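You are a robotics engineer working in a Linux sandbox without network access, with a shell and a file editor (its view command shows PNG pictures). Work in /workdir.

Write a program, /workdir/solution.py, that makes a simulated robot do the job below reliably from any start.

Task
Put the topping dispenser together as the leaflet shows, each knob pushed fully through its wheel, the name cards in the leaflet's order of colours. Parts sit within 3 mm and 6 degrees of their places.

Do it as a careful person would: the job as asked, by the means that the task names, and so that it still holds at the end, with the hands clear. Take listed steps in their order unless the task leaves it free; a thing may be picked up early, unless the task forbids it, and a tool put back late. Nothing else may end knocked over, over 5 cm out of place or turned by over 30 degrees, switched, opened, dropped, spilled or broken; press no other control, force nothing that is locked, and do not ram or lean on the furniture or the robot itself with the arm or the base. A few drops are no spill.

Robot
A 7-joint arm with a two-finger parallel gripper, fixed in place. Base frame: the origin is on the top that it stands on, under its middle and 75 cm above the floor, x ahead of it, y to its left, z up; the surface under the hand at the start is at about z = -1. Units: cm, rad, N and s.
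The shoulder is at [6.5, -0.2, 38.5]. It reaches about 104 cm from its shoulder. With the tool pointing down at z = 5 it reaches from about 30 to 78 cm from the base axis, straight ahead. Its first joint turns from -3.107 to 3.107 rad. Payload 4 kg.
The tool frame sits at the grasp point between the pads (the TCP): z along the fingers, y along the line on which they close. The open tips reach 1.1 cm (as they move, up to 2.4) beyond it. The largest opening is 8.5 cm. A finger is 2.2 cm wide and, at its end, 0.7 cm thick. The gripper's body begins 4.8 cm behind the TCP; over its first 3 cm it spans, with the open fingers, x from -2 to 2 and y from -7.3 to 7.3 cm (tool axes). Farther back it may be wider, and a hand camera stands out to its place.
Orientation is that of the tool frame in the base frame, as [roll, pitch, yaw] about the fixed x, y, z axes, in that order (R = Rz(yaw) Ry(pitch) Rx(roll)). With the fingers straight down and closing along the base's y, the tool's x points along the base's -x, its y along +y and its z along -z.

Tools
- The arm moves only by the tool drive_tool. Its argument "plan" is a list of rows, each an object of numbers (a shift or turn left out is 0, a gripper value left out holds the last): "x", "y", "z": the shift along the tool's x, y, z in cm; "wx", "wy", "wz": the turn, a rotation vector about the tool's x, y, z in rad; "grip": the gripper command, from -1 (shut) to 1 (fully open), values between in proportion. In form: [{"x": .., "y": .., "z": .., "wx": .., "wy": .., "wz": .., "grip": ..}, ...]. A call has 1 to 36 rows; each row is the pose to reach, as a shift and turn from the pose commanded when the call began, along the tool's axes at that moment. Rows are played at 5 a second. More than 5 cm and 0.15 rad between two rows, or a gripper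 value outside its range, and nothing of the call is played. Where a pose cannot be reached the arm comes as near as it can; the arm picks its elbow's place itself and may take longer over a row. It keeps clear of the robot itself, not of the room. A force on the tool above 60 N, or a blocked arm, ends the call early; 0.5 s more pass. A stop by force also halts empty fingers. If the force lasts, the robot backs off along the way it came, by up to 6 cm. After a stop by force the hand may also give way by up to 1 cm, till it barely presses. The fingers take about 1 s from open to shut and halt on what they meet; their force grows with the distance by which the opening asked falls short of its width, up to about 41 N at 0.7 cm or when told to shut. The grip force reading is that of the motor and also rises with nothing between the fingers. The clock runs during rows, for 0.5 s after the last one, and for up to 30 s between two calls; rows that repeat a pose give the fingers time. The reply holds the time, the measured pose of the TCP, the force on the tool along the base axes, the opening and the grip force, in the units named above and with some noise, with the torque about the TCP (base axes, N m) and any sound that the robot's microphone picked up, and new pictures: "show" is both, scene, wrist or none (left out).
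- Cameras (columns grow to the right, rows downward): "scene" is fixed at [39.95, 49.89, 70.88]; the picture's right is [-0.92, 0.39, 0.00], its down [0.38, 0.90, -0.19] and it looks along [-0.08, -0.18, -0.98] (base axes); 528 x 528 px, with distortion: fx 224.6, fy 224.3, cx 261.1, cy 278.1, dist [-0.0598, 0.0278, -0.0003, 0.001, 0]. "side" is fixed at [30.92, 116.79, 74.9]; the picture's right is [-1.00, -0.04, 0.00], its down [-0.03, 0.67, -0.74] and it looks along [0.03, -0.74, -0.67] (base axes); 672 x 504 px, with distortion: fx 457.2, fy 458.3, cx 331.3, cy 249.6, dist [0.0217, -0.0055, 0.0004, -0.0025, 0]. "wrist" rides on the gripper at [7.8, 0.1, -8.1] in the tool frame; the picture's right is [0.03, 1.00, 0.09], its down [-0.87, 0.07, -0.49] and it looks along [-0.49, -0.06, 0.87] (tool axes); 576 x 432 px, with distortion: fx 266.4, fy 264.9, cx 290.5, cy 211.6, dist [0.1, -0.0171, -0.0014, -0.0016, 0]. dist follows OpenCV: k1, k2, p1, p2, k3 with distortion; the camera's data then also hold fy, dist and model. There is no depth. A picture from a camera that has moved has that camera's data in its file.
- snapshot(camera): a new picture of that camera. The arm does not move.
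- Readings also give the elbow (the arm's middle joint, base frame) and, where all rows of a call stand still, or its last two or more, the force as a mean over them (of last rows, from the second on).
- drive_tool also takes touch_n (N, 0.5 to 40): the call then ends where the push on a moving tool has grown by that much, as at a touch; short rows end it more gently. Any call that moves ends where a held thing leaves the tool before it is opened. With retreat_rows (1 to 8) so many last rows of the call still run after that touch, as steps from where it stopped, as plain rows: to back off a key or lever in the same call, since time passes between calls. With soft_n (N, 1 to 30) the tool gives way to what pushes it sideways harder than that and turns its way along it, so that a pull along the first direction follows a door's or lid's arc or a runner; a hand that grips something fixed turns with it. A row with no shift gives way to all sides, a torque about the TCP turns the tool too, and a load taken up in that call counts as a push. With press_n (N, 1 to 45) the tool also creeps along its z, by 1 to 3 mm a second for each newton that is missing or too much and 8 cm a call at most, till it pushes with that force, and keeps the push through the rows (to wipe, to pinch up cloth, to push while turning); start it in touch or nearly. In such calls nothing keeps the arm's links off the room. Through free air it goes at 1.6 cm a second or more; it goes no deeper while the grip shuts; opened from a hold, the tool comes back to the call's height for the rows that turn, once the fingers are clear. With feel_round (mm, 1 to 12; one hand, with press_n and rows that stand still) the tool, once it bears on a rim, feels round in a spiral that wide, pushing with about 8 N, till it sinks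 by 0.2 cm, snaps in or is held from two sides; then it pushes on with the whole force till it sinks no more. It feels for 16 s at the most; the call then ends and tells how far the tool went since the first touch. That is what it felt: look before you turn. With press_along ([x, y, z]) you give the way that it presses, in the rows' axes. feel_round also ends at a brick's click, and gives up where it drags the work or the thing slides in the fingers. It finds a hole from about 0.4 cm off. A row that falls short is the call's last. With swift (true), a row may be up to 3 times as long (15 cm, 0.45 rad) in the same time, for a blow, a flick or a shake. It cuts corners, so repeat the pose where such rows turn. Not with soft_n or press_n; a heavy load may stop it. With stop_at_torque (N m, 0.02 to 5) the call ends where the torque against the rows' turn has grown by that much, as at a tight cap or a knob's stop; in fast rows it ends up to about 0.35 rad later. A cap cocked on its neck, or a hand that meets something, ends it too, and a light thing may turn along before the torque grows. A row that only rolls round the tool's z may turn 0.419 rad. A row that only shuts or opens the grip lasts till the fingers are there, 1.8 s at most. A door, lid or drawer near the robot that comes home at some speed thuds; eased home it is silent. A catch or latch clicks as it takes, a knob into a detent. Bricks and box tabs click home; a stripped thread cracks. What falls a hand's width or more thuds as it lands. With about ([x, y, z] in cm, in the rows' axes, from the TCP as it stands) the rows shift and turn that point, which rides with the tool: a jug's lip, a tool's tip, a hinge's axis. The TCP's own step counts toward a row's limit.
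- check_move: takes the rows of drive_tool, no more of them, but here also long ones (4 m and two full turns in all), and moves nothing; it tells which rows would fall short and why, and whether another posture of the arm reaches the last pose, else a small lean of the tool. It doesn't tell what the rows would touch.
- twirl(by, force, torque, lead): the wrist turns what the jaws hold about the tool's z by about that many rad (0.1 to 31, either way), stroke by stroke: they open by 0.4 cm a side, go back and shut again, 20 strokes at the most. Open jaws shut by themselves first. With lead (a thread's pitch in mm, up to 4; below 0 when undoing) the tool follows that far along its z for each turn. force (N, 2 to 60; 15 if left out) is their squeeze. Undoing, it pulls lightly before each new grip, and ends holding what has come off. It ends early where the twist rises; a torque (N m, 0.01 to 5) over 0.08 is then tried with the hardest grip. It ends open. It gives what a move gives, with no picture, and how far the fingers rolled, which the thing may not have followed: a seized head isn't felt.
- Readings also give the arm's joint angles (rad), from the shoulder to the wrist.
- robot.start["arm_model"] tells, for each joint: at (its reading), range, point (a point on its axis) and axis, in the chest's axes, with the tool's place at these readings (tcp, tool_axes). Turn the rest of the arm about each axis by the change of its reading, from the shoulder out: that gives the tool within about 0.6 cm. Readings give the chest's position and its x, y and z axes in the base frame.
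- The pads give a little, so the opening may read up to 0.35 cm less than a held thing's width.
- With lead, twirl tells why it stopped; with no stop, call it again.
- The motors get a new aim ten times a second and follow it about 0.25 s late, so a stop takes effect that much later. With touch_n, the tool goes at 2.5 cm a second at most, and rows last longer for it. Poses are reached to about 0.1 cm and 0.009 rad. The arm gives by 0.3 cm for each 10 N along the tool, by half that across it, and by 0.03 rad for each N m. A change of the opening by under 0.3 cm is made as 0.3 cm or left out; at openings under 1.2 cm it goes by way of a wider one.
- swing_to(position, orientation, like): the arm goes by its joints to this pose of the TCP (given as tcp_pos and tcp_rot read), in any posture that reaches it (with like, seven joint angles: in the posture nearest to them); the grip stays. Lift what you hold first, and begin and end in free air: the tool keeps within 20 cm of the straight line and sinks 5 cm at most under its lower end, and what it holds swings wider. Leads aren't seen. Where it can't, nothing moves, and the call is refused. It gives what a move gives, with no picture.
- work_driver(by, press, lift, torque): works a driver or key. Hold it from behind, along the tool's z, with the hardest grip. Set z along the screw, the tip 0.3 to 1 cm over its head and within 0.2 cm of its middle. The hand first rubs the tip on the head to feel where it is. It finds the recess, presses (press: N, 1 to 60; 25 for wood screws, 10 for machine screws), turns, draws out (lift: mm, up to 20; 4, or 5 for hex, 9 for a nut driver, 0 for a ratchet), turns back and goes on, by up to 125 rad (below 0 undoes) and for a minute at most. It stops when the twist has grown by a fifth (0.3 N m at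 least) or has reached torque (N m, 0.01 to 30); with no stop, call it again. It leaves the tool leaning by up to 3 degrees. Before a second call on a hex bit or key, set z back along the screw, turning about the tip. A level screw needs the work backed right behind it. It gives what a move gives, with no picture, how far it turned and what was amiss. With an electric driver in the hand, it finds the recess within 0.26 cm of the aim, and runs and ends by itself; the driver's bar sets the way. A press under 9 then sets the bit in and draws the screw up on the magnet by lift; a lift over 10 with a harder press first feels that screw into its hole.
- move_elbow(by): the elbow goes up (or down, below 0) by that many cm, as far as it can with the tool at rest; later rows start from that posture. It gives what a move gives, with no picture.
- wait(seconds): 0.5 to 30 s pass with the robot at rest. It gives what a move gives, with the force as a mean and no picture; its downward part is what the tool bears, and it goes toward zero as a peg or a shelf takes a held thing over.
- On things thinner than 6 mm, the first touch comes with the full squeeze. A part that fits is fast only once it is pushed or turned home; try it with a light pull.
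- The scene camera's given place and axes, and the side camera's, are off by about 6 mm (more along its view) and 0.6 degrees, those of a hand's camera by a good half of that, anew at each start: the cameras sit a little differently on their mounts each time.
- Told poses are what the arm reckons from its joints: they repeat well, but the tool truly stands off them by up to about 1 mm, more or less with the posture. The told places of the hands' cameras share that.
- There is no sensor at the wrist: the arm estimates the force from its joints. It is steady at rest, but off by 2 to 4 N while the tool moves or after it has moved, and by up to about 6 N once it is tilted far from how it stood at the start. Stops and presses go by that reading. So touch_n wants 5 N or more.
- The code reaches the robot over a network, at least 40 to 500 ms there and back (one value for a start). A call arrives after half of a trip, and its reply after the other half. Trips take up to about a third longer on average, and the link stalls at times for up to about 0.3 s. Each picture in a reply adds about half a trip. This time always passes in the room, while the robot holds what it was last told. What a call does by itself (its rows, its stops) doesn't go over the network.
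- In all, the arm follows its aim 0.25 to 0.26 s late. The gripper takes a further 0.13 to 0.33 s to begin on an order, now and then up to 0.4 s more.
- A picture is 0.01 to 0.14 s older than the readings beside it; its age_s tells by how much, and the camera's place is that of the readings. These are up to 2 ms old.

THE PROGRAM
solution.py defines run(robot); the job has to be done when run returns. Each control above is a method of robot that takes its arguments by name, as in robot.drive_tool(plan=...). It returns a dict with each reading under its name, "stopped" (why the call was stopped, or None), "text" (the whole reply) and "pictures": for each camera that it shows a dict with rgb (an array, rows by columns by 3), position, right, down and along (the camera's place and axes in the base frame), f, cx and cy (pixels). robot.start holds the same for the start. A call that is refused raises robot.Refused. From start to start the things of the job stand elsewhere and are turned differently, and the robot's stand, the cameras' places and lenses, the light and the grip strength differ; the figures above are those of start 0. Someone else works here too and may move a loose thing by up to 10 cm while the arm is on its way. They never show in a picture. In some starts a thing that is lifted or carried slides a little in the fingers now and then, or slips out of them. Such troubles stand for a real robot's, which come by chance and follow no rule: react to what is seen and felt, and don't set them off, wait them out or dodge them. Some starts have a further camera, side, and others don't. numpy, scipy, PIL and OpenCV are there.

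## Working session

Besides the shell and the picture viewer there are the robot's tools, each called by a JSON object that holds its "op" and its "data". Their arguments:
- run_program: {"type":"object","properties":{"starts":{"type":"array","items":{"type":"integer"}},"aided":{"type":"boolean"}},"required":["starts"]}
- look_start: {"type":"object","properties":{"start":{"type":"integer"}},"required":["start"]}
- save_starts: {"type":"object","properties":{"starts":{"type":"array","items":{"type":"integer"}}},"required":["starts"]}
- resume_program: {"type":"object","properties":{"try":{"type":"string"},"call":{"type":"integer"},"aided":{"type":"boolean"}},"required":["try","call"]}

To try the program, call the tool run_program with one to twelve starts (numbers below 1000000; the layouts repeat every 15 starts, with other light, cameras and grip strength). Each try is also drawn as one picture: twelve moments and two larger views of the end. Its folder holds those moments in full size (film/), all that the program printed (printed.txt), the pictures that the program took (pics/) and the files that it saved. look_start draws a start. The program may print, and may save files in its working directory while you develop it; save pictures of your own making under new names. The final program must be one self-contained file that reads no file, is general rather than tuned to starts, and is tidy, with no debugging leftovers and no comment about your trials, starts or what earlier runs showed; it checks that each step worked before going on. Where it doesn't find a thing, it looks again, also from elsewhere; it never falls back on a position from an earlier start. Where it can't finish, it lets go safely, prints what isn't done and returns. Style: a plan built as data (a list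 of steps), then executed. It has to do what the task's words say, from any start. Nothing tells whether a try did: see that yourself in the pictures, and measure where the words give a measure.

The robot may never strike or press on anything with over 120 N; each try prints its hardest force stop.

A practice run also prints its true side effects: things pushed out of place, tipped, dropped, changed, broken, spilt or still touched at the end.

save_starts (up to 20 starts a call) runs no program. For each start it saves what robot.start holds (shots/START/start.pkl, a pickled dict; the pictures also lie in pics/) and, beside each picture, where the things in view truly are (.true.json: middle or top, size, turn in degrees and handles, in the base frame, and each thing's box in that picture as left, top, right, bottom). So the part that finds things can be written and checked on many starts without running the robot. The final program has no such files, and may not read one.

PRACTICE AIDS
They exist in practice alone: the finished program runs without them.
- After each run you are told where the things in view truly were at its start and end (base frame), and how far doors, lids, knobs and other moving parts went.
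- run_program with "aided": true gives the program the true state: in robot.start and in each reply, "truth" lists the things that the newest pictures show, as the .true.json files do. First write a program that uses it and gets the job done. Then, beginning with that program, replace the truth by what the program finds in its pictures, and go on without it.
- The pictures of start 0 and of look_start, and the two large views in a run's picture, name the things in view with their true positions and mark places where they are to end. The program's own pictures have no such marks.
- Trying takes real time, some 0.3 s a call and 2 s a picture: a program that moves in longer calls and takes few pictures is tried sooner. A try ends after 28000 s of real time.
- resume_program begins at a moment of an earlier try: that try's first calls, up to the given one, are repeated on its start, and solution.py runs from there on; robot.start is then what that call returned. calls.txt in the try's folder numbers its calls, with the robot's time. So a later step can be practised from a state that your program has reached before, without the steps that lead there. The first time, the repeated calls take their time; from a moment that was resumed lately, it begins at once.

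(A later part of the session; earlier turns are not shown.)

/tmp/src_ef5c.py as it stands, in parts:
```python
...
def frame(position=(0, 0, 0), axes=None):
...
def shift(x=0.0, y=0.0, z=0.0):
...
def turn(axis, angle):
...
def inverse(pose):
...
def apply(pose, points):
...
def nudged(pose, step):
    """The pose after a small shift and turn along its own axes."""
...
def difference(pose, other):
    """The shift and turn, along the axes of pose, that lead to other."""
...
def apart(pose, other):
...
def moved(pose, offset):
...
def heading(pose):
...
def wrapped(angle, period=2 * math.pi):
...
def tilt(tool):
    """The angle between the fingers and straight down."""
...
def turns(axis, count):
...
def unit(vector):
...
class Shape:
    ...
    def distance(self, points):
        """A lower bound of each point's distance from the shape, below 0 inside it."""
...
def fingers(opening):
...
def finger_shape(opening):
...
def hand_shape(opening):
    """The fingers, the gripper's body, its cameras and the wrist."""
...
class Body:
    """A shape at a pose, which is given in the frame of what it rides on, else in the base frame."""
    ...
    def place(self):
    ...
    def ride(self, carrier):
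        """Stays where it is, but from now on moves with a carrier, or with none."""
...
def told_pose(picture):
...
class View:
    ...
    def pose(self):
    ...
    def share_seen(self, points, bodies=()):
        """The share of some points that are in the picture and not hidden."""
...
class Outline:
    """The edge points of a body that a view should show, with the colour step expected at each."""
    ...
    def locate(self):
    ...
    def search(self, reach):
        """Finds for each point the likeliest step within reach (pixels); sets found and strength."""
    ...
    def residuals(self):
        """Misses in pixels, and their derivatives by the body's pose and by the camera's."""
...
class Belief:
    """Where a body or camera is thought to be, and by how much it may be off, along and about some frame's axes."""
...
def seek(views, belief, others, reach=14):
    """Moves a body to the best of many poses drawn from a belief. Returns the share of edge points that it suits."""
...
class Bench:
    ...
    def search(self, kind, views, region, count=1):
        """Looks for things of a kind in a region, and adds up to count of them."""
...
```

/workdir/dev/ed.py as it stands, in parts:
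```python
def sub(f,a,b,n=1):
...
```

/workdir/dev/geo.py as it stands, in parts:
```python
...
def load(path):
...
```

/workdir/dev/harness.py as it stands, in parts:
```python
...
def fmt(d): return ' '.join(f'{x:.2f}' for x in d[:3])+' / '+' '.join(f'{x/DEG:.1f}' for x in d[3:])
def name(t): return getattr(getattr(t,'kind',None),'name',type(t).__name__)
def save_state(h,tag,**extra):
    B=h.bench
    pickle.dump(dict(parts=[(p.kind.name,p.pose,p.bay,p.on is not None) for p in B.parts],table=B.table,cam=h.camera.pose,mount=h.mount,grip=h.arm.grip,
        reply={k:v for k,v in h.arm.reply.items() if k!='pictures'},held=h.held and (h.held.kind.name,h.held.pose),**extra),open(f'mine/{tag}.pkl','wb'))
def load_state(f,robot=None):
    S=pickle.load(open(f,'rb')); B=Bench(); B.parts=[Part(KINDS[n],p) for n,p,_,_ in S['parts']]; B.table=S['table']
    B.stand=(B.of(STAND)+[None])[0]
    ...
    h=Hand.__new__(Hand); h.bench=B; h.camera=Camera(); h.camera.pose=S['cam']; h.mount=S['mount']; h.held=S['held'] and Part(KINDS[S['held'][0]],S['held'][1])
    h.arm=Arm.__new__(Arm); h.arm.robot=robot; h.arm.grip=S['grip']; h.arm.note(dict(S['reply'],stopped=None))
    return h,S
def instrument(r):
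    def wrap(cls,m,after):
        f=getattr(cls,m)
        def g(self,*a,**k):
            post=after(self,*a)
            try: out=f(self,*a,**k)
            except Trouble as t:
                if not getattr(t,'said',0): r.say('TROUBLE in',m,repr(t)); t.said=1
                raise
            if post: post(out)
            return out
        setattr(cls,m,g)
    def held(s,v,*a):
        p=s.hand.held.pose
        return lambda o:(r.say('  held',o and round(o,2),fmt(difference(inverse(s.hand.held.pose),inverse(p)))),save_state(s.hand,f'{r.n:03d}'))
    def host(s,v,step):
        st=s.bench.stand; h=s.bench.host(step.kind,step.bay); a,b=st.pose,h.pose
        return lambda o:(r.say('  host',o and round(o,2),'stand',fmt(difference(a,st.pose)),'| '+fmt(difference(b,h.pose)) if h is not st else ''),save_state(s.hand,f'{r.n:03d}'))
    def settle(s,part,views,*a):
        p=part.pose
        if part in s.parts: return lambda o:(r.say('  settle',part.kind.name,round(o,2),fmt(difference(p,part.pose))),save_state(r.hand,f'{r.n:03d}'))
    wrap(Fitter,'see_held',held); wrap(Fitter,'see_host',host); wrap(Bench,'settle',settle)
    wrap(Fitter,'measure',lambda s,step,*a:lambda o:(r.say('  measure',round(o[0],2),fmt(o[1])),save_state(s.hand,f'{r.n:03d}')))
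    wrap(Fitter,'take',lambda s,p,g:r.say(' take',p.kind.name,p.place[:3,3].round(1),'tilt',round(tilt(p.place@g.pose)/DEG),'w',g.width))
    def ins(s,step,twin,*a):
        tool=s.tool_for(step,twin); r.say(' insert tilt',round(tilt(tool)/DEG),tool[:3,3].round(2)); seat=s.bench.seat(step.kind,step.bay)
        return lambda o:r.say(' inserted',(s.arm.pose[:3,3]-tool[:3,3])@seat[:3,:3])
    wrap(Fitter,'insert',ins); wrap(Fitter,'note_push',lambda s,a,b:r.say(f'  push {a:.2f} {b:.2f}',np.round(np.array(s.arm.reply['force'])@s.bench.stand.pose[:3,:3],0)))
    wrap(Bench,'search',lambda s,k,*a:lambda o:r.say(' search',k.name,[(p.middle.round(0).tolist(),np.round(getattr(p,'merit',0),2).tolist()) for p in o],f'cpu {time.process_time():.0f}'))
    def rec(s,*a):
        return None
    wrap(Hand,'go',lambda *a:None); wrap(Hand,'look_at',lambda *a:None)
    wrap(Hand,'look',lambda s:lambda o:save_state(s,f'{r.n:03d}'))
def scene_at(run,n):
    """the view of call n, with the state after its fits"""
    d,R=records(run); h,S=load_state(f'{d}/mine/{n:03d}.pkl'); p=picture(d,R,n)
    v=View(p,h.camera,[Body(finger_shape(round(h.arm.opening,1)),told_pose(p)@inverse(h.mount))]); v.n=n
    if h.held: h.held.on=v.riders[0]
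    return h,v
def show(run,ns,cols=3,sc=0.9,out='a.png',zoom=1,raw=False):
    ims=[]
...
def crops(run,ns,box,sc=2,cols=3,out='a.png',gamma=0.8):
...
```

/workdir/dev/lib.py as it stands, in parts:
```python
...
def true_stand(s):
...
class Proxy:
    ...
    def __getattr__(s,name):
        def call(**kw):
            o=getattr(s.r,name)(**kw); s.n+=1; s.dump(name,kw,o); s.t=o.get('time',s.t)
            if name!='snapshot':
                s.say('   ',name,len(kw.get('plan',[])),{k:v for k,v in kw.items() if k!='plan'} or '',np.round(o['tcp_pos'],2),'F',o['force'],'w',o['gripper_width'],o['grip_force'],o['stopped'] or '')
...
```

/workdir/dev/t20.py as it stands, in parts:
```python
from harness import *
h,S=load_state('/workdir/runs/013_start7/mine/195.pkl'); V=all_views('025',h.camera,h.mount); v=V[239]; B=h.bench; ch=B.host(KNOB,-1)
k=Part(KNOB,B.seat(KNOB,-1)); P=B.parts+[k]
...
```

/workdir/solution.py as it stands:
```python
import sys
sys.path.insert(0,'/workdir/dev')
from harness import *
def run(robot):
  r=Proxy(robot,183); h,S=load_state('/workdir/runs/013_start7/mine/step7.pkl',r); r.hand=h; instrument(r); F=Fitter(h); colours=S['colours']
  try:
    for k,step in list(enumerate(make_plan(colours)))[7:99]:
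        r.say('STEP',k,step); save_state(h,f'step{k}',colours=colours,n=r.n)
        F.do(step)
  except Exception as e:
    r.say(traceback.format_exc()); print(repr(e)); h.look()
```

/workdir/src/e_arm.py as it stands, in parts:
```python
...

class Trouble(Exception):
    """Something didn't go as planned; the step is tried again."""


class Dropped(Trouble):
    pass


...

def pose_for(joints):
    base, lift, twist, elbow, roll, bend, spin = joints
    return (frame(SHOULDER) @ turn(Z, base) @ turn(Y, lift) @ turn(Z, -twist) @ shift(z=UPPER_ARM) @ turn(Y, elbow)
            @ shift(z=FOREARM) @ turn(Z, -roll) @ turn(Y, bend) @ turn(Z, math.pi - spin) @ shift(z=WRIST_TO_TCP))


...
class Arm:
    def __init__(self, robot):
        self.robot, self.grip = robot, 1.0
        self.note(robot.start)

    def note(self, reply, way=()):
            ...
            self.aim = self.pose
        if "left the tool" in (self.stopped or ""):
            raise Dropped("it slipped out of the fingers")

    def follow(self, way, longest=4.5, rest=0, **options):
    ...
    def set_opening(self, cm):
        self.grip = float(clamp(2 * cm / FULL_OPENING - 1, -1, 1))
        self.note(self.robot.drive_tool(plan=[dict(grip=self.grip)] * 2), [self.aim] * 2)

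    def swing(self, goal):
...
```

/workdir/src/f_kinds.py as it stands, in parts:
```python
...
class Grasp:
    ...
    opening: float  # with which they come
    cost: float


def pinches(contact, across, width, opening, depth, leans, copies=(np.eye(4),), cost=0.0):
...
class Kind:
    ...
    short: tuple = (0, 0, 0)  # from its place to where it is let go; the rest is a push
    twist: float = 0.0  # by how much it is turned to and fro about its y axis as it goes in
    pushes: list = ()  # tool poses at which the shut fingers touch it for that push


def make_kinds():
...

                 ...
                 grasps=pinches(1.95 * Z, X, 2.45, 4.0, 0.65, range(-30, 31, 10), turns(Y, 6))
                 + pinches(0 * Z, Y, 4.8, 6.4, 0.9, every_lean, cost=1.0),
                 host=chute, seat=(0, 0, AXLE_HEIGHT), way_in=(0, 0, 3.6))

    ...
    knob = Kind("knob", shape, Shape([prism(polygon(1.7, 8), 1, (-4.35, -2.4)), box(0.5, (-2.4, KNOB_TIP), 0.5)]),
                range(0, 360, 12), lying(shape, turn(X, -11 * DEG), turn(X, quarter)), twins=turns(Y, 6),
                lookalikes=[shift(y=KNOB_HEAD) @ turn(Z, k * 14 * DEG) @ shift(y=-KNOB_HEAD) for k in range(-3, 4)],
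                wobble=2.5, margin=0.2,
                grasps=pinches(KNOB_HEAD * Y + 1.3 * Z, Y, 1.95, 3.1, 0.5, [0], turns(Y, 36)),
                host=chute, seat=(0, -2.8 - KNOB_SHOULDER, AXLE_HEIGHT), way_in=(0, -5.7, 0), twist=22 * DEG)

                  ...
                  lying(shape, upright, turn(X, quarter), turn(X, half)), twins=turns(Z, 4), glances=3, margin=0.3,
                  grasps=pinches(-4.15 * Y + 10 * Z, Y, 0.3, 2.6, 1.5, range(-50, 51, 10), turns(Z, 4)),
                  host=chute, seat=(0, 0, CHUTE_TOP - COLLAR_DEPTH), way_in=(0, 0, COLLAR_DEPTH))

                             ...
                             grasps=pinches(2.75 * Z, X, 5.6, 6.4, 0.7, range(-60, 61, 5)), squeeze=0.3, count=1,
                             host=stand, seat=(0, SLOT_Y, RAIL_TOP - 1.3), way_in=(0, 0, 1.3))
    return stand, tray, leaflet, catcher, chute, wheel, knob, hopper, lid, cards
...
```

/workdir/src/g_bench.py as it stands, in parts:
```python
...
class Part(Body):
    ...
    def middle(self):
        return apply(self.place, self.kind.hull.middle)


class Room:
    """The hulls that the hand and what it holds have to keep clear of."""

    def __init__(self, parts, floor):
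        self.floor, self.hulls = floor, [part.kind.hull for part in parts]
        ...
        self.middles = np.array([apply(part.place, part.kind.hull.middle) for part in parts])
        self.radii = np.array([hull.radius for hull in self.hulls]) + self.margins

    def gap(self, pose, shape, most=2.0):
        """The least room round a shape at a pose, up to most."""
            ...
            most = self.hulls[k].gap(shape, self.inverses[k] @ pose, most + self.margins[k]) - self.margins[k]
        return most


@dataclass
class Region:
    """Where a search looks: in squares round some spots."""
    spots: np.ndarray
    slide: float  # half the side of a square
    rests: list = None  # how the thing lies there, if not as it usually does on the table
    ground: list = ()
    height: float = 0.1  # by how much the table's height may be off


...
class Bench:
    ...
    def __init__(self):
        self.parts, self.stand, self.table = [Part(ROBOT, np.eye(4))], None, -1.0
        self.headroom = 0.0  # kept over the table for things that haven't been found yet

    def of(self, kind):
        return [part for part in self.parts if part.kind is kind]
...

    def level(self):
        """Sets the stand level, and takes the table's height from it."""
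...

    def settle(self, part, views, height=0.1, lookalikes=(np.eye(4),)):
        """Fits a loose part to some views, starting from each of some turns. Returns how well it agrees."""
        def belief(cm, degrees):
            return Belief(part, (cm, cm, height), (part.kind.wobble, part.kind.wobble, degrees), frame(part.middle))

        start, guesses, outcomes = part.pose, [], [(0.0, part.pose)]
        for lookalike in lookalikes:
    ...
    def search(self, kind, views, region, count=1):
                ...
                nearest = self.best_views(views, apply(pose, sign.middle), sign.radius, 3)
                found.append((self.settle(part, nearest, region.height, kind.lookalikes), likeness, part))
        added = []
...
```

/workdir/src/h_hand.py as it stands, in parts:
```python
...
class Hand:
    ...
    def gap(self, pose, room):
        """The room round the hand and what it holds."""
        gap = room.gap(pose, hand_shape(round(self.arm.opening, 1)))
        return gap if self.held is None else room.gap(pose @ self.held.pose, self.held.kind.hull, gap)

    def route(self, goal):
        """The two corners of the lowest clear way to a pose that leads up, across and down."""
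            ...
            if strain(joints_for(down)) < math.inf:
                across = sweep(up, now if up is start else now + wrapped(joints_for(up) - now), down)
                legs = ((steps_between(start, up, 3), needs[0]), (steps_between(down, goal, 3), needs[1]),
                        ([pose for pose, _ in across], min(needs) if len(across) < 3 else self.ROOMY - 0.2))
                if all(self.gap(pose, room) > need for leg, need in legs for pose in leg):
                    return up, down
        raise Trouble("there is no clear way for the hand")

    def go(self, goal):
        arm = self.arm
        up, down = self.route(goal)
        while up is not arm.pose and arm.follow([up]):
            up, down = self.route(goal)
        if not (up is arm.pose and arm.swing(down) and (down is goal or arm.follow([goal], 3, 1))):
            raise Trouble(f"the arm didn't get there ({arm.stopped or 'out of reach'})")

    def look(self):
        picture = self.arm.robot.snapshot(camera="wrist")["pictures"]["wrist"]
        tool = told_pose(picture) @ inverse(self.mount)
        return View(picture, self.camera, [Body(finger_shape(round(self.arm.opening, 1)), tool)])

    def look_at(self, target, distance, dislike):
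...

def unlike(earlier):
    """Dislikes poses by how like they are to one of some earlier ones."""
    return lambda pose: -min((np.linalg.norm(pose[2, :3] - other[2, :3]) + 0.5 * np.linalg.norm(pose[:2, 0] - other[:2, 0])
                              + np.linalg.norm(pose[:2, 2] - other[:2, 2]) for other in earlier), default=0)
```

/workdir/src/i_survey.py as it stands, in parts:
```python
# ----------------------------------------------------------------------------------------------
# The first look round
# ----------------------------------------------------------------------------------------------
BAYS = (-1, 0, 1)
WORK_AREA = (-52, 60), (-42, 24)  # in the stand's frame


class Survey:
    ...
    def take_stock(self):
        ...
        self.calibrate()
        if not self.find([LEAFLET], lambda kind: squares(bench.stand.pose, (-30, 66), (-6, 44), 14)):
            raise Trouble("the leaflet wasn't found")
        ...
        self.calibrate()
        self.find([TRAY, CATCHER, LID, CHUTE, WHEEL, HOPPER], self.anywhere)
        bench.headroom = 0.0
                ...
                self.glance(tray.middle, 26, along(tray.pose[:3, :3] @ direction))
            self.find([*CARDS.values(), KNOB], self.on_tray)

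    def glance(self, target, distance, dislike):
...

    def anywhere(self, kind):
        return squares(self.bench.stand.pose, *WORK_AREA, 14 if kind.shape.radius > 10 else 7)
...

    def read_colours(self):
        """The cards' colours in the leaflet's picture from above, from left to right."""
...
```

View /workdir/v/a.png

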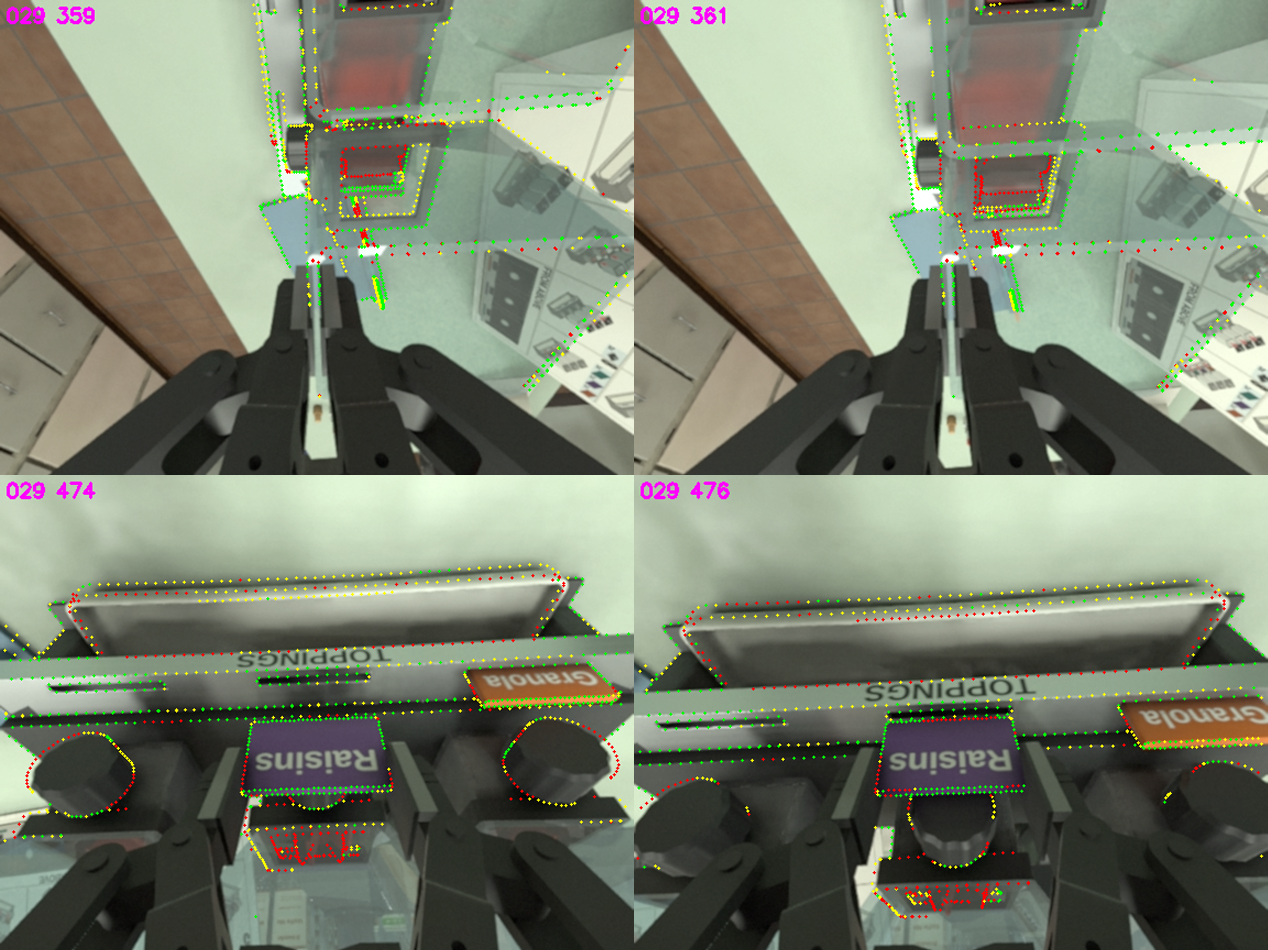

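```bash
cd /workdir/dev; cat > t21.py <<'E'
from harness import *
S=[]
for run,lo in (('013_start7',0),('029',300),('013_start12',0)):
    d,R=records(run)
    for n in R:
        if R[n][0]=='snapshot' and n>=lo and os.path.exists(f'{d}/mine/{n:03d}.pkl'):
            h,v=scene_at(run,n); B=h.bench
            if B.stand is None or n<20: continue
            if np.linalg.norm(v.pose[:3,3]-B.stand.middle)>34 or v.share_seen(apply(B.stand.pose,STAND.shape.skin))<0.4: continue
            P=B.parts+[h.held]*bool(h.held)
            a=fit([(v,B.stand)],[Belief(B.stand,0.1,0.3)],P)
            if a>0.6: v.riders=v.riders+[p for p in P if p is not B.stand]; S.append((v,B.stand))
print(len(S))
edge_report(S,(),3,150)
d,R=records('013_start12'); ns=[n for n in R if R[n][0]=='snapshot' and 38<n<48]; crops('013_start12',ns[-3:-1],(100,0,480,280),1.5,2)
E
python t21.py | sed 's/  */ /g'
```

```text
86
[0. 1. 0.] [-17. 0. 7.78] n 262 -> [-16.99 -0.15 7.78] sd [0. 0.33 0.02]
[0. 1. 0.] [-17. 0. 8.6] n 431 -> [-16.98 0.74 8.63] sd [0.01 0.29 0.01]
[0. 1. 0.] [17. 0. 7.78] n 190 -> [16.99 -0.02 7.78] sd [0.02 0.43 0.03]
[0. 1. 0.] [17. 0. 8.6] n 321 -> [17.01 -0. 8.58] sd [0.01 0.35 0.02]
[1. 0. 0.] [ 0. -7.12 0.08] n 224 -> [ 0.05 -7.19 0.17] sd [0.33 0.01 0.05]
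[1. 0. 0.] [ 0. -7.12 0.55] n 552 -> [-0.42 -7.09 0.61] sd [0.32 0.01 0.02]
[1. 0. 0.] [ 0. -7.12 6.3 ] n 925 -> [ 0. -7.11 6.28] sd [0.14 0. 0.01]
[1. 0. 0.] [ 0. -7.12 7.78] n 3515 -> [-0.19 -7.11 7.8 ] sd [0.09 0. 0. ]
[1. 0. 0.] [ 0. -6.65 7.78] n 1772 -> [ 0.22 -6.66 7.79] sd [0.16 0. 0. ]
[1. 0. 0.] [ 0. -6.13 6.3 ] n 1148 -> [-0.05 -6.16 6.39] sd [0.15 0.01 0.05]
[1. 0. 0.] [ 0. -6.13 6.4 ] n 614 -> [-0.15 -6.17 6.47] sd [0.19 0.01 0.06]
[1. 0. 0.] [ 0. -6.13 7.78] n 1601 -> [-0.19 -6.12 7.75] sd [0.13 0. 0.01]
[1. 0. 0.] [ 0. -4.49 7.76] n 2287 -> [ 0.2 -4.51 7.78] sd [0.12 0. 0.01]
[1. 0. 0.] [ 0. -4.49 7.78] n 2285 -> [ 0.21 -4.51 7.78] sd [0.12 0. 0.01]
[1. 0. 0.] [ 0. -4.49 8.6 ] n 2915 -> [-0.01 -4.46 8.58] sd [0.11 0. 0. ]
[1. 0. 0.] [ 0. -1.7 8.6] n 233 -> [-0.22 -1.71 8.6 ] sd [0.44 0.01 0.01]
[1. 0. 0.] [0. 1.7 8.6] n 264 -> [-0.11 1.71 8.58] sd [0.42 0.01 0.01]
[1. 0. 0.] [0. 4.57 8.6 ] n 1633 -> [0.14 4.57 8.62] sd [0.17 0. 0.01]
```

View /workdir/v/a.png

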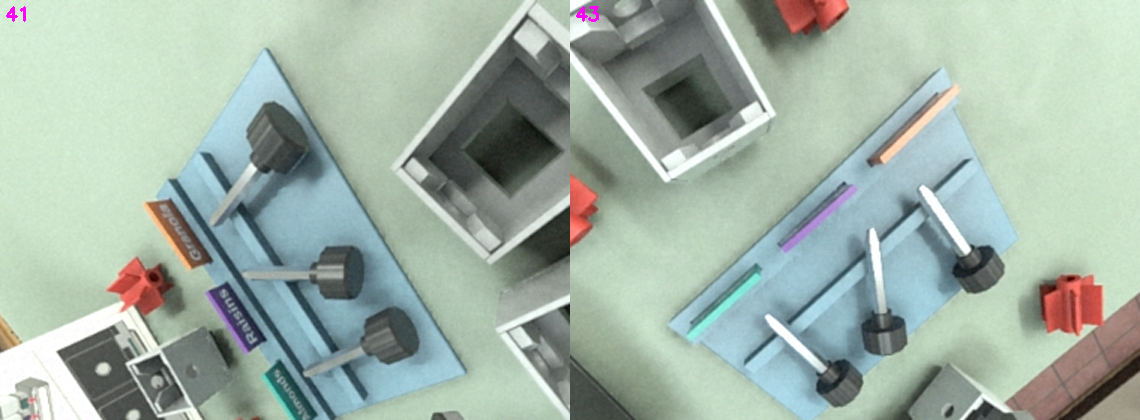

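```bash
cd /workdir/dev; cat > t22.py <<'E'
from harness import *
ims=[]
for n in (476,):
    h,v=scene_at('029',n); B=h.bench; P=B.parts+[h.held]; s0=B.stand.pose
    ims.append(overlay(v,[B.stand],P,sc=2,crop=False)[200:560])
    for dy in (-0.1,0,0.1,0.2,0.3):
        B.stand.pose=s0@shift(y=dy); b=Belief(B.stand,(0.2,0.2,0.06),(0.1,0.1,0.7))
        a=fit([(v,B.stand)],[b],P); print(dy,round(a,2),fmt(difference(s0,B.stand.pose)))
        if dy==0.2: ims.append(overlay(v,[B.stand],P,sc=2,crop=False)[200:560])
mont(ims,1,1.1,'a.png')
for n in range(440,510):
    if os.path.exists(f'/workdir/runs/029_start7/mine/{n}.pkl'): print(n,fmt(difference(s0,load_state(f'/workdir/runs/029_start7/mine/{n}.pkl')[0].bench.stand.pose)))
E
python t22.py
```

```text
-0.1 0.69 -0.00 -0.02 0.01 / -0.0 -0.0 -0.0
0 0.69 -0.00 -0.01 0.01 / -0.0 -0.0 -0.0
0.1 0.69 -0.00 -0.01 0.00 / -0.0 -0.0 -0.0
0.2 0.68 0.03 0.06 -0.03 / 0.0 -0.0 -0.1
0.3 0.61 0.04 0.14 -0.05 / 0.1 -0.0 -0.2
443 0.06 0.04 -0.06 / 0.0 0.0 -0.1
446 0.06 0.04 -0.06 / 0.0 0.0 -0.1
450 0.06 0.04 -0.06 / 0.0 0.0 -0.1
454 -0.07 0.12 -0.09 / 0.1 0.0 0.1
456 -0.10 0.22 -0.11 / 0.1 0.0 0.4
461 -0.06 0.09 -0.11 / 0.1 0.0 0.1
466 -0.06 0.09 -0.11 / 0.1 0.0 0.1
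470 -0.06 0.09 -0.11 / 0.1 0.0 0.1
474 0.00 0.03 -0.05 / 0.0 -0.0 -0.0
476 0.00 0.00 0.00 / 0.0 0.0 0.0
480 0.01 -0.01 -0.00 / 0.0 -0.0 -0.0
484 -0.02 -0.01 -0.02 / 0.0 0.0 -0.0
489 0.04 0.04 -0.06 / 0.0 0.0 -0.0
494 0.04 0.04 -0.06 / 0.0 0.0 -0.0
498 0.04 0.04 -0.06 / 0.0 0.0 -0.0
502 0.01 0.12 -0.09 / 0.1 0.0 -0.2
504 0.04 0.21 -0.10 / 0.1 -0.0 -0.4
509 0.02 0.16 -0.10 / 0.1 -0.0 -0.2
```

View /workdir/v/a.png

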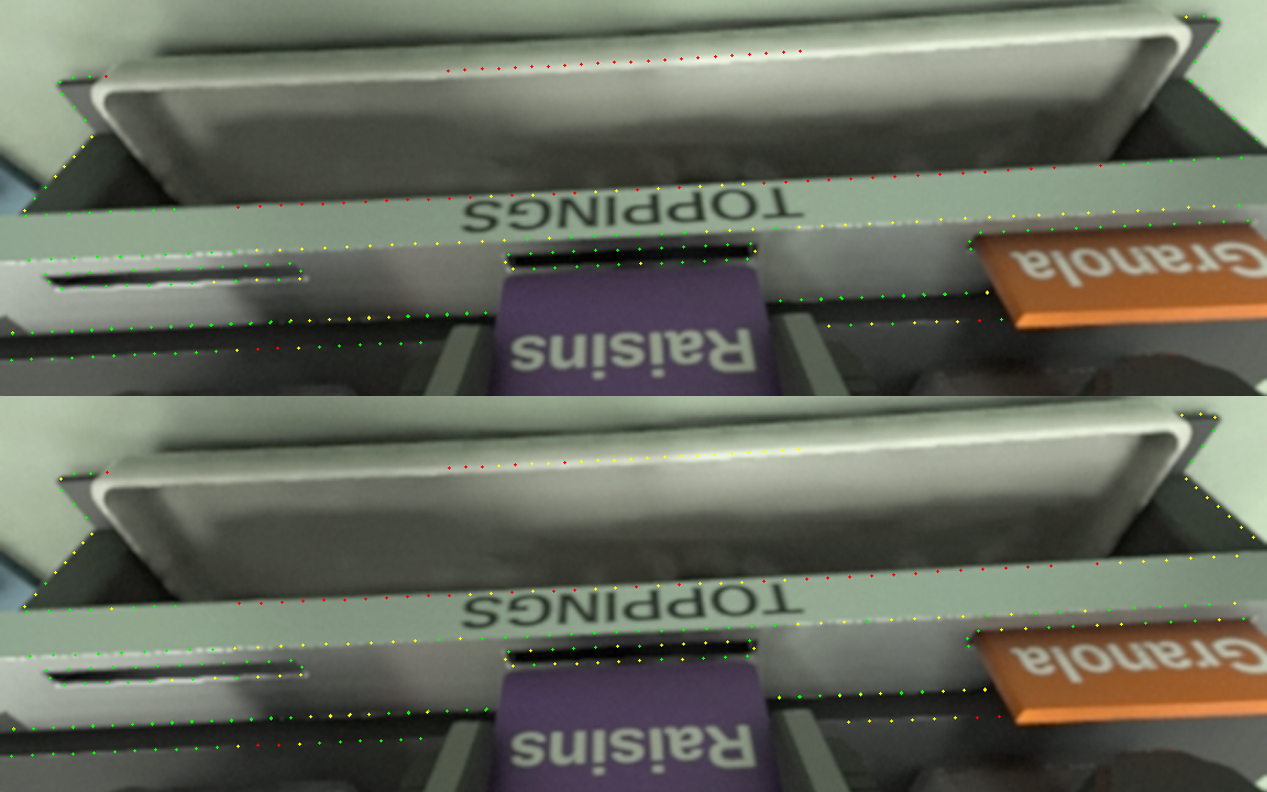

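```bash
cd /workdir/dev; cat > t23.py <<'E'
from harness import *
def go(S,tag):
  tot=np.zeros(6)
  for it in range(4):
    N=np.eye(6)*1e-3; g=np.zeros(6); rs=[]
    for v,st in S:
        fit([(v,st)],[Belief(st,0.3,0.8)],(),(2.5,2))
        o=Outline(v,st,(),800); o.search(2); r,J,_=o.residuals(); loc,px,nm=o.locate()
        fl=loc[:,:2]/loc[:,2:]; r2=(fl**2).sum(1); rad=(fl*nm).sum(1)*v.focal[0]
        K=np.c_[rad,rad*r2,rad*r2**2,nm,fl[:,1]*nm[:,1]*v.focal[1]]; w=np.sqrt(o.strength/(1+(r/0.5)**2))
        J,K,rr=J*w[:,None],K*w[:,None],r*w; Pj=np.linalg.solve(J.T@J+np.eye(6)*1e-2,J.T)
        K=K-J@(Pj@K); rr=rr-J@(Pj@rr); N+=K.T@K; g+=K.T@rr; rs+=list(np.abs(r[o.strength>0.5]))
    d=np.linalg.solve(N,g)*1.5; tot+=d
    for v,st in S: v.focal=v.focal*(1+d[0],1+d[0]+d[5]); v.dist=v.dist+(d[1],d[2],0,0,0); v.centre=v.centre+d[3:5]
    if it in (0,3): print(tag,len(S),'med',np.median(rs).round(3),'f k1 k2 cx cy asp',np.round(tot,4).tolist())
  print(' sd',np.sqrt(np.diag(np.linalg.inv(N))).round(4).tolist())
for run,lo,hi in (('013_start7',0,46),('013_start7',46,200),('029',300,999),('013_start12',0,46),('013_start12',46,999)):
    d,R=records(run); S=[]
    for n in R:
        if R[n][0]=='snapshot' and lo<=n<hi and os.path.exists(f'{d}/mine/{n:03d}.pkl'):
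            h,v=scene_at(run,n); B=h.bench
            if n<46: h0=load_state(d+'/mine/step0.pkl')[0]; B=h0.bench; v.camera=h0.camera
            if np.linalg.norm(v.pose[:3,3]-B.stand.middle)>50 or v.share_seen(apply(B.stand.pose,STAND.shape.skin))<0.4: continue
            P=B.parts+[h.held]*bool(h.held)
            a=fit([(v,B.stand)],[Belief(B.stand,0.1,0.3)],P)
            if a>0.55: v.riders=v.riders+[p for p in P if p is not B.stand]; S.append((v,B.stand))
    go(S,f'{run} {lo}')
E
python t23.py
```

```text
013_start7 0 12 med 0.168 f k1 k2 cx cy asp [0.0106, -0.0014, 0.0018, 2.0433, 0.7152, -0.0009]
013_start7 0 12 med 0.157 f k1 k2 cx cy asp [0.0105, -0.0027, 0.0018, 2.4717, 0.4121, -0.0008]
 sd [0.0034, 0.0037, 0.0023, 0.5528, 0.7084, 0.0014]
013_start7 46 22 med 0.346 f k1 k2 cx cy asp [0.0075, 0.0081, -0.001, -0.6671, -7.8823, 0.0173]
013_start7 46 22 med 0.289 f k1 k2 cx cy asp [0.0362, 0.0148, -0.0094, -2.0414, -9.4601, 0.0237]
 sd [0.015, 0.0071, 0.0041, 1.3697, 4.5127, 0.0087]
029 300 39 med 0.356 f k1 k2 cx cy asp [0.0119, 0.0132, -0.0056, -0.8448, -0.3521, -0.0024]
029 300 39 med 0.36 f k1 k2 cx cy asp [0.0214, 0.0263, -0.0083, -0.1953, 0.9432, -0.008]
 sd [0.0038, 0.0072, 0.0068, 0.7322, 0.683, 0.0014]
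013_start12 0 11 med 0.168 f k1 k2 cx cy asp [0.0072, -0.0013, 0.0029, 0.0781, 0.8878, -0.0024]
013_start12 0 11 med 0.164 f k1 k2 cx cy asp [0.0069, -0.0011, 0.0025, 0.1844, 0.8837, -0.0018]
 sd [0.0033, 0.0039, 0.0022, 0.5872, 0.5914, 0.0013]
013_start12 46 19 med 0.235 f k1 k2 cx cy asp [0.0058, -0.0031, 0.0026, 0.2314, 0.0029, 0.0002]
013_start12 46 19 med 0.233 f k1 k2 cx cy asp [0.0103, -0.0042, 0.003, 0.4431, 0.8842, -0.0012]
 sd [0.0053, 0.0031, 0.0018, 0.5499, 1.2098, 0.002]
```

```bash
cd /workdir/dev; cat > t24.py <<'E'
from harness import *
for run in ('010_start2','010_start3','010_start6','011_start0','011_start1','011_start4','011_start5','011_start8','011_start9','012_start10','013_start12','013_start7'):
  try: s,cam,B,V=calibrated(run)
  except Exception as e: print(run,e); continue
  vs=list(V.values())[:22]; st=B.stand; z0=B.table; c0=cam.pose; tot=np.zeros(4); meds=[]
  for it in range(8):
    N=np.diag([.1,.1,.1,1e7,1e7,1]+[1/.3**2,1/.3**2,1/.6**2]+[1/(.8*DEG)**2]*3+[1e2,1e2,1e-2,1e-2]); g=np.zeros(16); rs=[]
    for v in vs:
        o=Outline(v,st,B.parts,600)
        if len(o.points)<20: continue
        o.search(2); r,J,C=o.residuals(); loc,px,nm=o.locate()
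        fl=loc[:,:2]/loc[:,2:]; r2=(fl**2).sum(1); rad=(fl*nm).sum(1)*v.focal[0]
        K=np.c_[J,C,rad,rad*r2,nm]; w=o.strength/(1+(r/0.6)**2)
        N+=K.T@(K*w[:,None]); g+=K.T@(r*w); rs+=list(np.abs(r[o.strength>0.5]))
    d=np.linalg.solve(N,g); tot+=d[12:]; st.pose=nudged(st.pose,d[:6]); cam.pose=nudged(cam.pose,d[6:12]); meds.append(np.median(rs))
    for v in vs: v.focal=v.focal*(1+d[12]); v.dist=v.dist+(d[13],0,0,0,0); v.centre=v.centre+d[14:]
  tz=true_stand(s)[2,3]
  print(run,f'med {meds[0]:.3f} {meds[-1]:.3f} f {tot[0]*100:.2f}% k1 {tot[1]:.4f} c {tot[2]:.1f} {tot[3]:.1f} z {z0-tz:.2f} {st.pose[2,3]-tz:.2f}',fmt(difference(np.eye(4),c0)),'->',fmt(difference(np.eye(4),cam.pose)))
print(np.sqrt(np.diag(np.linalg.inv(N))).round(4))
E
python t24.py
```

```text
010_start2 [Errno 2] No such file or directory: '/workdir/runs/010_start2/mine/002.png'
010_start3 [Errno 2] No such file or directory: '/workdir/runs/010_start3/mine/002.png'
010_start6 [Errno 2] No such file or directory: '/workdir/runs/010_start6/mine/002.png'
011_start0 med 0.321 0.298 f 0.42% k1 0.0053 c -0.2 -0.5 z -0.11 -0.12 -0.14 -0.05 -0.30 / 0.0 0.0 -0.4 -> -0.14 -0.04 -0.44 / 0.1 -0.0 -0.4
011_start1 med 0.226 0.224 f 0.18% k1 -0.0005 c 0.1 -0.3 z 0.01 0.00 -0.41 0.10 -0.16 / -0.5 -0.2 0.2 -> -0.41 0.09 -0.19 / -0.4 -0.1 0.2
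011_start4 med 0.200 0.192 f -0.00% k1 0.0001 c -0.4 -0.1 z 0.04 0.04 -0.02 -0.10 -0.97 / -0.2 -0.2 0.2 -> -0.05 -0.10 -0.98 / -0.1 -0.2 0.2
011_start5 med 0.320 0.299 f 0.49% k1 -0.0006 c -0.5 0.1 z 0.02 0.01 -0.00 0.03 0.11 / 0.1 0.1 0.3 -> -0.01 0.07 -0.01 / 0.2 0.0 0.3
011_start8 med 0.254 0.250 f 0.09% k1 -0.0031 c 0.6 -0.4 z -0.11 -0.11 -0.19 -0.13 0.14 / -0.4 0.3 -0.5 -> -0.18 -0.15 0.14 / -0.4 0.4 -0.5
011_start9 med 0.202 0.185 f 0.22% k1 0.0004 c -0.2 0.6 z -0.07 1.91 0.03 0.20 -0.03 / 0.0 0.1 -0.3 -> -0.09 0.53 -2.07 / 0.0 0.1 -0.3
012_start10 med 0.334 0.318 f -0.34% k1 0.0010 c 0.4 -0.9 z -0.06 -0.05 0.22 -0.11 0.24 / 0.1 0.3 -0.2 -> 0.24 -0.12 0.30 / 0.2 0.3 -0.3
013_start12 med 0.239 0.223 f 0.30% k1 -0.0006 c 0.2 0.4 z 0.03 0.02 0.14 -0.06 0.21 / -0.3 0.2 -0.1 -> 0.15 -0.04 0.14 / -0.4 0.2 -0.1
013_start7 med 0.261 0.239 f 0.16% k1 0.0012 c 0.5 -0.2 z -0.11 -0.11 -0.05 -0.25 0.55 / -0.2 -0.0 -0.5 -> -0.03 -0.25 0.51 / -0.2 0.0 -0.5
[0.004 0.003 0.004 0.    0.    0.    0.008 0.008 0.019 0.001 0.    0.    0.001 0.001 0.142 0.156]
```

```bash
cd /workdir/runs; ls -l --time-style=full-iso 029_start7/mine/step{7,8,10,11,13,16,18}.pkl 029_start7/film.png 013_start7/mine/{002.png,step0.pkl,step7.pkl} 013_start12/mine/{002.png,step0.pkl} | awk '{print $7,$9}'; nproc; uptime; grep -E "search|STEP 0" 013_start12/log.txt | cut -c1-200
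```

```text
07:38:48.471881135 013_start12/mine/002.png
07:41:11.238267033 013_start12/mine/step0.pkl
07:41:00.433950685 013_start7/mine/step0.pkl
07:44:57.227605783 013_start7/mine/step7.pkl
00:00:00.000000000 029_start7/film.png
09:25:26.644504825 029_start7/mine/step10.pkl
09:25:59.309531119 029_start7/mine/step11.pkl
09:28:01.360068206 029_start7/mine/step13.pkl
09:29:34.009338864 029_start7/mine/step16.pkl
09:31:17.488646248 029_start7/mine/step18.pkl
09:07:31.414862621 029_start7/mine/step7.pkl
09:13:44.447895905 029_start7/mine/step8.pkl
2
 09:36:59 up  2:30,  0 users,  load average: 0.42, 0.20, 0.07
[2 2s]  search stand [([36.0, 4.0, 4.0], [0.89, 0.75])] cpu 2
[21 44s]  search leaflet [([31.0, 35.0, 13.0], [0.81, 0.84])] cpu 11
[39 91s]  search tray [([64.0, 27.0, 0.0], [0.74, 0.5])] cpu 19
[39 91s]  search crumb catcher [([55.0, -9.0, 0.0], [0.75, 0.82])] cpu 25
[39 91s]  search lid [([29.0, -27.0, 1.0], [0.86, 0.89]), ([39.0, -34.0, 1.0], [0.86, 0.88]), ([13.0, -12.0, 1.0], [0.71, 0.48])] cpu 31
[39 91s]  search chute [([75.0, 18.0, 3.0], [0.83, 0.67]), ([70.0, 11.0, 3.0], [0.86, 0.61]), ([52.0, 33.0, 3.0], [0.82, 0.62])] cpu 40
[39 91s]  search wheel [([46.0, 26.0, 2.0], [0.89, 0.92]), ([82.0, 29.0, 2.0], [0.83, 0.92]), ([56.0, 41.0, 2.0], [0.85, 0.88])] cpu 48
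[39 91s]  search hopper [([8.0, -27.0, 5.0], [0.69, 0.62]), ([31.0, -46.0, 5.0], [0.66, 0.62]), ([17.0, -35.0, 5.0], [0.67, 0.45])] cpu 57
[43 131s]  search orange card [([63.0, 36.0, 2.0], [0.93, 0.75])] cpu 58
[43 131s]  search purple card [([59.0, 30.0, 2.0], [0.86, 0.56])] cpu 58
[43 131s]  search teal card [([55.0, 23.0, 2.0], [0.86, 0.53])] cpu 58
[43 131s]  search knob [([61.0, 21.0, 2.0], [0.88, 0.78]), ([69.0, 31.0, 2.0], [0.88, 0.77]), ([65.0, 26.0, 2.0], [0.87, 0.76])] cpu 62
[45 139s] STEP 0 crumb catcher (middle)ls: cannot access '013_start7/mine/002.png': No such file or directory
```

```bash
cd /workdir && cp -r src /tmp/src_bak1 && python - <<'E'
import sys; sys.path.insert(0,'dev')
from ed import sub
# ---- arm
sub('e_arm.py','''class Trouble(Exception):
    """Something didn't go as planned; the step is tried again."""


class Dropped(Trouble):
    pass
''','''class Trouble(Exception):
    """Something didn't go as planned."""
''')
sub('e_arm.py','''def pose_for(joints):
    base, lift, twist, elbow, roll, bend, spin = joints
    return (frame(SHOULDER) @ turn(Z, base) @ turn(Y, lift) @ turn(Z, -twist) @ shift(z=UPPER_ARM) @ turn(Y, elbow)
            @ shift(z=FOREARM) @ turn(Z, -roll) @ turn(Y, bend) @ turn(Z, math.pi - spin) @ shift(z=WRIST_TO_TCP))
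''','''def forearm_pose(joints):
    base, lift, twist, elbow = joints[:4]
    return frame(SHOULDER) @ turn(Z, base) @ turn(Y, lift) @ turn(Z, -twist) @ shift(z=UPPER_ARM) @ turn(Y, elbow)


def pose_for(joints):
    roll, bend, spin = joints[4:]
    return (forearm_pose(joints) @ shift(z=FOREARM) @ turn(Z, -roll) @ turn(Y, bend) @ turn(Z, math.pi - spin)
            @ shift(z=WRIST_TO_TCP))
''')
sub('e_arm.py',"self.robot, self.grip = robot, 1.0","self.robot, self.grip, self.holding = robot, 1.0, False")
sub('e_arm.py','''        if "left the tool" in (self.stopped or ""):
            raise Dropped("it slipped out of the fingers")
''','''        if self.holding and self.opening < (self.grip + 1) / 2 * FULL_OPENING + 0.1:
            self.holding = False
            raise Trouble("it slipped out of the fingers")
''')
sub('e_arm.py','''        self.grip = float(clamp(2 * cm / FULL_OPENING - 1, -1, 1))
        self.note(self.robot.drive_tool(plan=[dict(grip=self.grip)] * 2), [self.aim] * 2)
''','''        self.grip, self.holding = float(clamp(2 * cm / FULL_OPENING - 1, -1, 1)), False
        self.note(self.robot.drive_tool(plan=[dict(grip=self.grip)] * 2), [self.aim] * 2)

    def close_on(self, width, squeeze):
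        self.set_opening(width - squeeze)
        self.holding = max(width - squeeze, width - 0.6, 0) + 0.1 < self.opening < width + 0.3
''')
# ---- kinds
sub('f_kinds.py',"""    cost: float

""","""    cost: float  # above 0 for a grasp that serves only to lay the thing down another way

""")
sub('f_kinds.py',"""    twist: float""","""    play: float = 0.1  # its room to each side as it goes in
    standoff: float = 0.5  # the least distance from the host at which it doesn't hide it
    twist: float""")
sub('f_kinds.py',"""                 + pinches(0 * Z, Y, 4.8, 6.4, 0.9, every_lean, cost=1.0),""","""                 + pinches(0 * Z, Y, 4.8, 6.4, 0.9, every_lean, cost=0.5)
                 + pinches(0 * Z, X, 4.6, 6.2, 0.9, every_lean, turns(Y, 3), cost=1.0),""")
sub('f_kinds.py',"""[0], turns(Y, 36)),""","""[0], turns(Y, 36))
                + pinches(KNOB_HEAD * Y, X, 3.3, 4.9, 0.5, range(-45, 46, 15), turns(Y, 12), cost=1.0),""")
sub('f_kinds.py',"lying(shape, turn(X, -11 * DEG), turn(X, quarter))","lying(shape, turn(X, -11 * DEG), upright, turn(X, quarter))")
sub('f_kinds.py',"""range(-50, 51, 10), turns(Z, 4)),""","""range(-50, 51, 10), turns(Z, 4))
                  + pinches(0.5 * Z, X, 6.5, 8.0, 0.4, range(135, 226, 15), turns(Z, 4)[:2], cost=1.0),""")
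sub('f_kinds.py',"way_in=(0, 0, COLLAR_DEPTH))","way_in=(0, 0, COLLAR_DEPTH), standoff=3.0)")
sub('f_kinds.py',"RAIL_TOP - 1.3), way_in=(0, 0, 1.3))","RAIL_TOP - 1.2), way_in=(0, 0, 1.2), play=0.07)")
# ---- bench
sub('g_bench.py','''        return apply(self.place, self.kind.hull.middle)

''','''        return apply(self.place, self.kind.hull.middle)

    @property
    def corners(self):
        return apply(self.place, self.kind.hull.corners)

''')
sub('g_bench.py','''        self.radii = np.array([hull.radius for hull in self.hulls]) + self.margins
''','''        self.radii = np.array([hull.radius for hull in self.hulls]) + self.margins
        self.tall = [k for k, part in enumerate(parts) if part.kind is not ROBOT and part.corners[:, 2].max() > 15]
''')
sub('g_bench.py','''        return most


@dataclass''','''        return most

    def hand_gap(self, pose, opening, most=2.0):
        """The least room round the hand and the forearm, up to most."""
        forearm = apply(forearm_pose(joints_for(pose)), np.outer(np.linspace(0, FOREARM, 9), Z))
        for k in self.tall:
            most = min(self.hulls[k].distance(apply(self.inverses[k], forearm)).min() - 6, most)
        return self.gap(pose, hand_shape(round(opening, 1)), most)


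@dataclass''')
sub('g_bench.py',"""    height: float = 0.1  # by how much the table's height may be off
""","""    height: float = 0.1  # by how much its height may be off
    wobble: float = 0.0  # degrees by which it may lean
""")
sub('g_bench.py',"""haven't been found yet
""","""haven't been found yet
        self.spots = []  # where things have lain, so that one can be laid down there
""")
sub('g_bench.py','''    def level(self):''','''    def clutter_height(self, poses):
        """The top of the tallest loose part that someone may have moved under some tool poses."""
        way = np.array(poses)[:, :2, 3]
        return max([self.table + self.headroom] + [part.corners[:, 2].max() for part in self.parts if part.kind.host
                                                   and part.on is None and cdist(way, part.corners[:, :2]).min() < 16])

    def level(self):''')
sub('g_bench.py','''height=0.1, lookalikes=(np.eye(4),)):''','''height=0.1, lookalikes=(np.eye(4),), wobble=0.0):''')
sub('g_bench.py','''(part.kind.wobble, part.kind.wobble, degrees), frame(part.middle))

        start,''','''(wobble, wobble, degrees), frame(part.middle))

        wobble = max(wobble, part.kind.wobble)
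        start,''')
sub('g_bench.py',"region.height, kind.lookalikes)","region.height, kind.lookalikes, region.wobble)")
# ---- hand
sub('h_hand.py',"room.gap(pose, hand_shape(round(self.arm.opening, 1)))","room.hand_gap(pose, self.arm.opening)")
sub('h_hand.py','''    def route(self, goal):''','''    def lowest(self, pose):
        """The height of the lowest point of the hand and what it holds."""
        corners = [hand_shape(round(self.arm.opening, 1)).corners]
        if self.held is not None:
            corners.append(apply(self.held.pose, self.held.kind.hull.corners))
        return apply(pose, np.vstack(corners))[:, 2].min()

    def route(self, goal):''')
sub('h_hand.py','''                across = sweep(up, now if up is start else now + wrapped(joints_for(up) - now), down)
                legs = ((steps_between(start, up, 3), needs[0]), (steps_between(down, goal, 3), needs[1]),
                        ([pose for pose, _ in across], min(needs) if len(across) < 3 else self.ROOMY - 0.2))
                if all(self.gap(pose, room) > need for leg, need in legs for pose in leg):
''','''                across = [pose for pose, _ in sweep(up, now if up is start else now + wrapped(joints_for(up) - now), down)]
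                short = len(across) < 3
                legs = ((steps_between(start, up, 3), needs[0]), (steps_between(down, goal, 3), needs[1]),
                        (across, min(needs) if short else self.ROOMY - 0.2))
                if (short or min(map(self.lowest, across)) > self.bench.clutter_height(across) + 0.7) and \\
                        all(self.gap(pose, room) > need for leg, need in legs for pose in leg):
''')
sub('h_hand.py','''    def go(self, goal):
        arm = self.arm
''','''    def go(self, goal, before_descent=None):
        arm = self.arm
''')
sub('h_hand.py','''        if not (up is arm.pose and arm.swing(down) and (down is goal or arm.follow([goal], 3, 1))):
''','''        arrived = up is arm.pose and arm.swing(down)
        if arrived and down is not goal:
            if before_descent:
                before_descent()
            arrived = arm.follow([goal], 3, 1)
        if not arrived:
''')
sub('h_hand.py','''        tool = told_pose(picture) @ inverse(self.mount)
        return View(picture, self.camera, [Body(finger_shape(round(self.arm.opening, 1)), tool)])
''','''        riders = [Body(finger_shape(round(self.arm.opening, 1)), told_pose(picture) @ inverse(self.mount))]
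        if self.held is not None:
            self.held.on = riders[0]
            riders.append(self.held)
        return View(picture, self.camera, riders)
''')
# ---- survey
sub('i_survey.py',"# The first look round","# Looking round for the things")
sub('i_survey.py','''            self.find([*CARDS.values(), KNOB], self.on_tray)
''','''        for kind in ON_TRAY:
            for region in self.on_tray(kind):
                bench.search(kind, self.views, region, kind.count)
        self.find(ON_TABLE + ON_TRAY, self.however)
        for part in bench.parts:
            if part.kind in ON_TABLE[1:]:
                bench.spots += [moved(part.pose, x * part.pose[:3, 0])[:2, 3] for x in (-9, 0, 9) if abs(x) < part.shape.high[0]]

    def look_again(self, spot):
        """Looks round a spot, and searches for whatever is missing or no longer where it was."""
        def near(kind):
            return self.on_tray(kind) + [squares(frame(spot), 12, 12, 14 if kind.shape.radius > 10 else 6, **self.fallen(kind))]

        bench, self.views, spot = self.bench, [], np.array([*spot[:2], self.bench.table])
        bench.headroom = 13.0
        for direction in ((0, 0, -1), (0.5, 0.3, -1), (-0.5, 0.3, -1), (0, -0.5, -1)):
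            self.glance(spot, 34, along(bench.stand.pose[:3, :3] @ direction))
        for part in [part for part in bench.parts if part.kind in ON_TABLE + ON_TRAY and part.on is None]:
            others = [other for other in bench.parts if other is not part and other.kind is not TRAY]
            views = [view for view in self.views if view.share_seen(part.corners, others) > 0.9]
            if len(views) > 1 and bench.settle(part, views) < bench.SURE:
                bench.parts.remove(part)
        self.check_stand()
        self.search(ON_TABLE + ON_TRAY, near)
        self.find(ON_TABLE + ON_TRAY, self.however)
        bench.headroom = 0.0

    def check_stand(self):
        """Follows the stand, with all that is on it, if it has been moved."""
        bench, stand, before, everything = self.bench, self.bench.stand, self.bench.stand.pose, self.bench.parts
        views = [view for view in self.views if view.share_seen(stand.corners) > 0.6]
        if len(views) > 1 and bench.settle(stand, views, 0.01) < bench.SURE:
            bench.parts = [part for part in everything if stand not in (part, part.on)]
            found = bench.search(STAND, views, squares(before, 0, 0, 14, height=0.01))
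            stand.pose, bench.parts = found[0].pose if found else before, everything
''')
sub('i_survey.py','''lambda kind: squares(bench.stand.pose, (-30, 66), (-6, 44), 14))''','''lambda kind: [squares(bench.stand.pose, (-30, 66), (-6, 44), 14)])''')
sub('i_survey.py',"self.find([TRAY, CATCHER, LID, CHUTE, WHEEL, HOPPER], self.anywhere)","self.find(ON_TABLE, self.anywhere)")
sub('i_survey.py',"""# in the stand's frame
""","""# in the stand's frame
ON_TABLE, ON_TRAY = [TRAY, CATCHER, LID, CHUTE, WHEEL, HOPPER], [*CARDS.values(), KNOB]
""")
s=open('src/i_survey.py').read()
a,b=s.index("    def anywhere("),s.index("    def read_colours")
s=s[:a]+'''    def anywhere(self, kind, **how):
        return [squares(self.bench.stand.pose, *WORK_AREA, 14 if kind.shape.radius > 10 else 7, **how)]

    def on_tray(self, kind):
        y, z, slide = (-7, 2.25, 4.5) if kind is KNOB else (0, 0.4, 2)
        return [Region(apply(tray.pose, [(x, y, 0) for x in (-7.6, 0, 7.6)]), slide, [shift(z=z)], [tray])
                for tray in self.bench.of(TRAY) if kind in ON_TRAY]

    @staticmethod
    def fallen(kind):
        return dict(rests=kind.rests, height=0.4, wobble=25 / kind.shape.radius)

    def however(self, kind):
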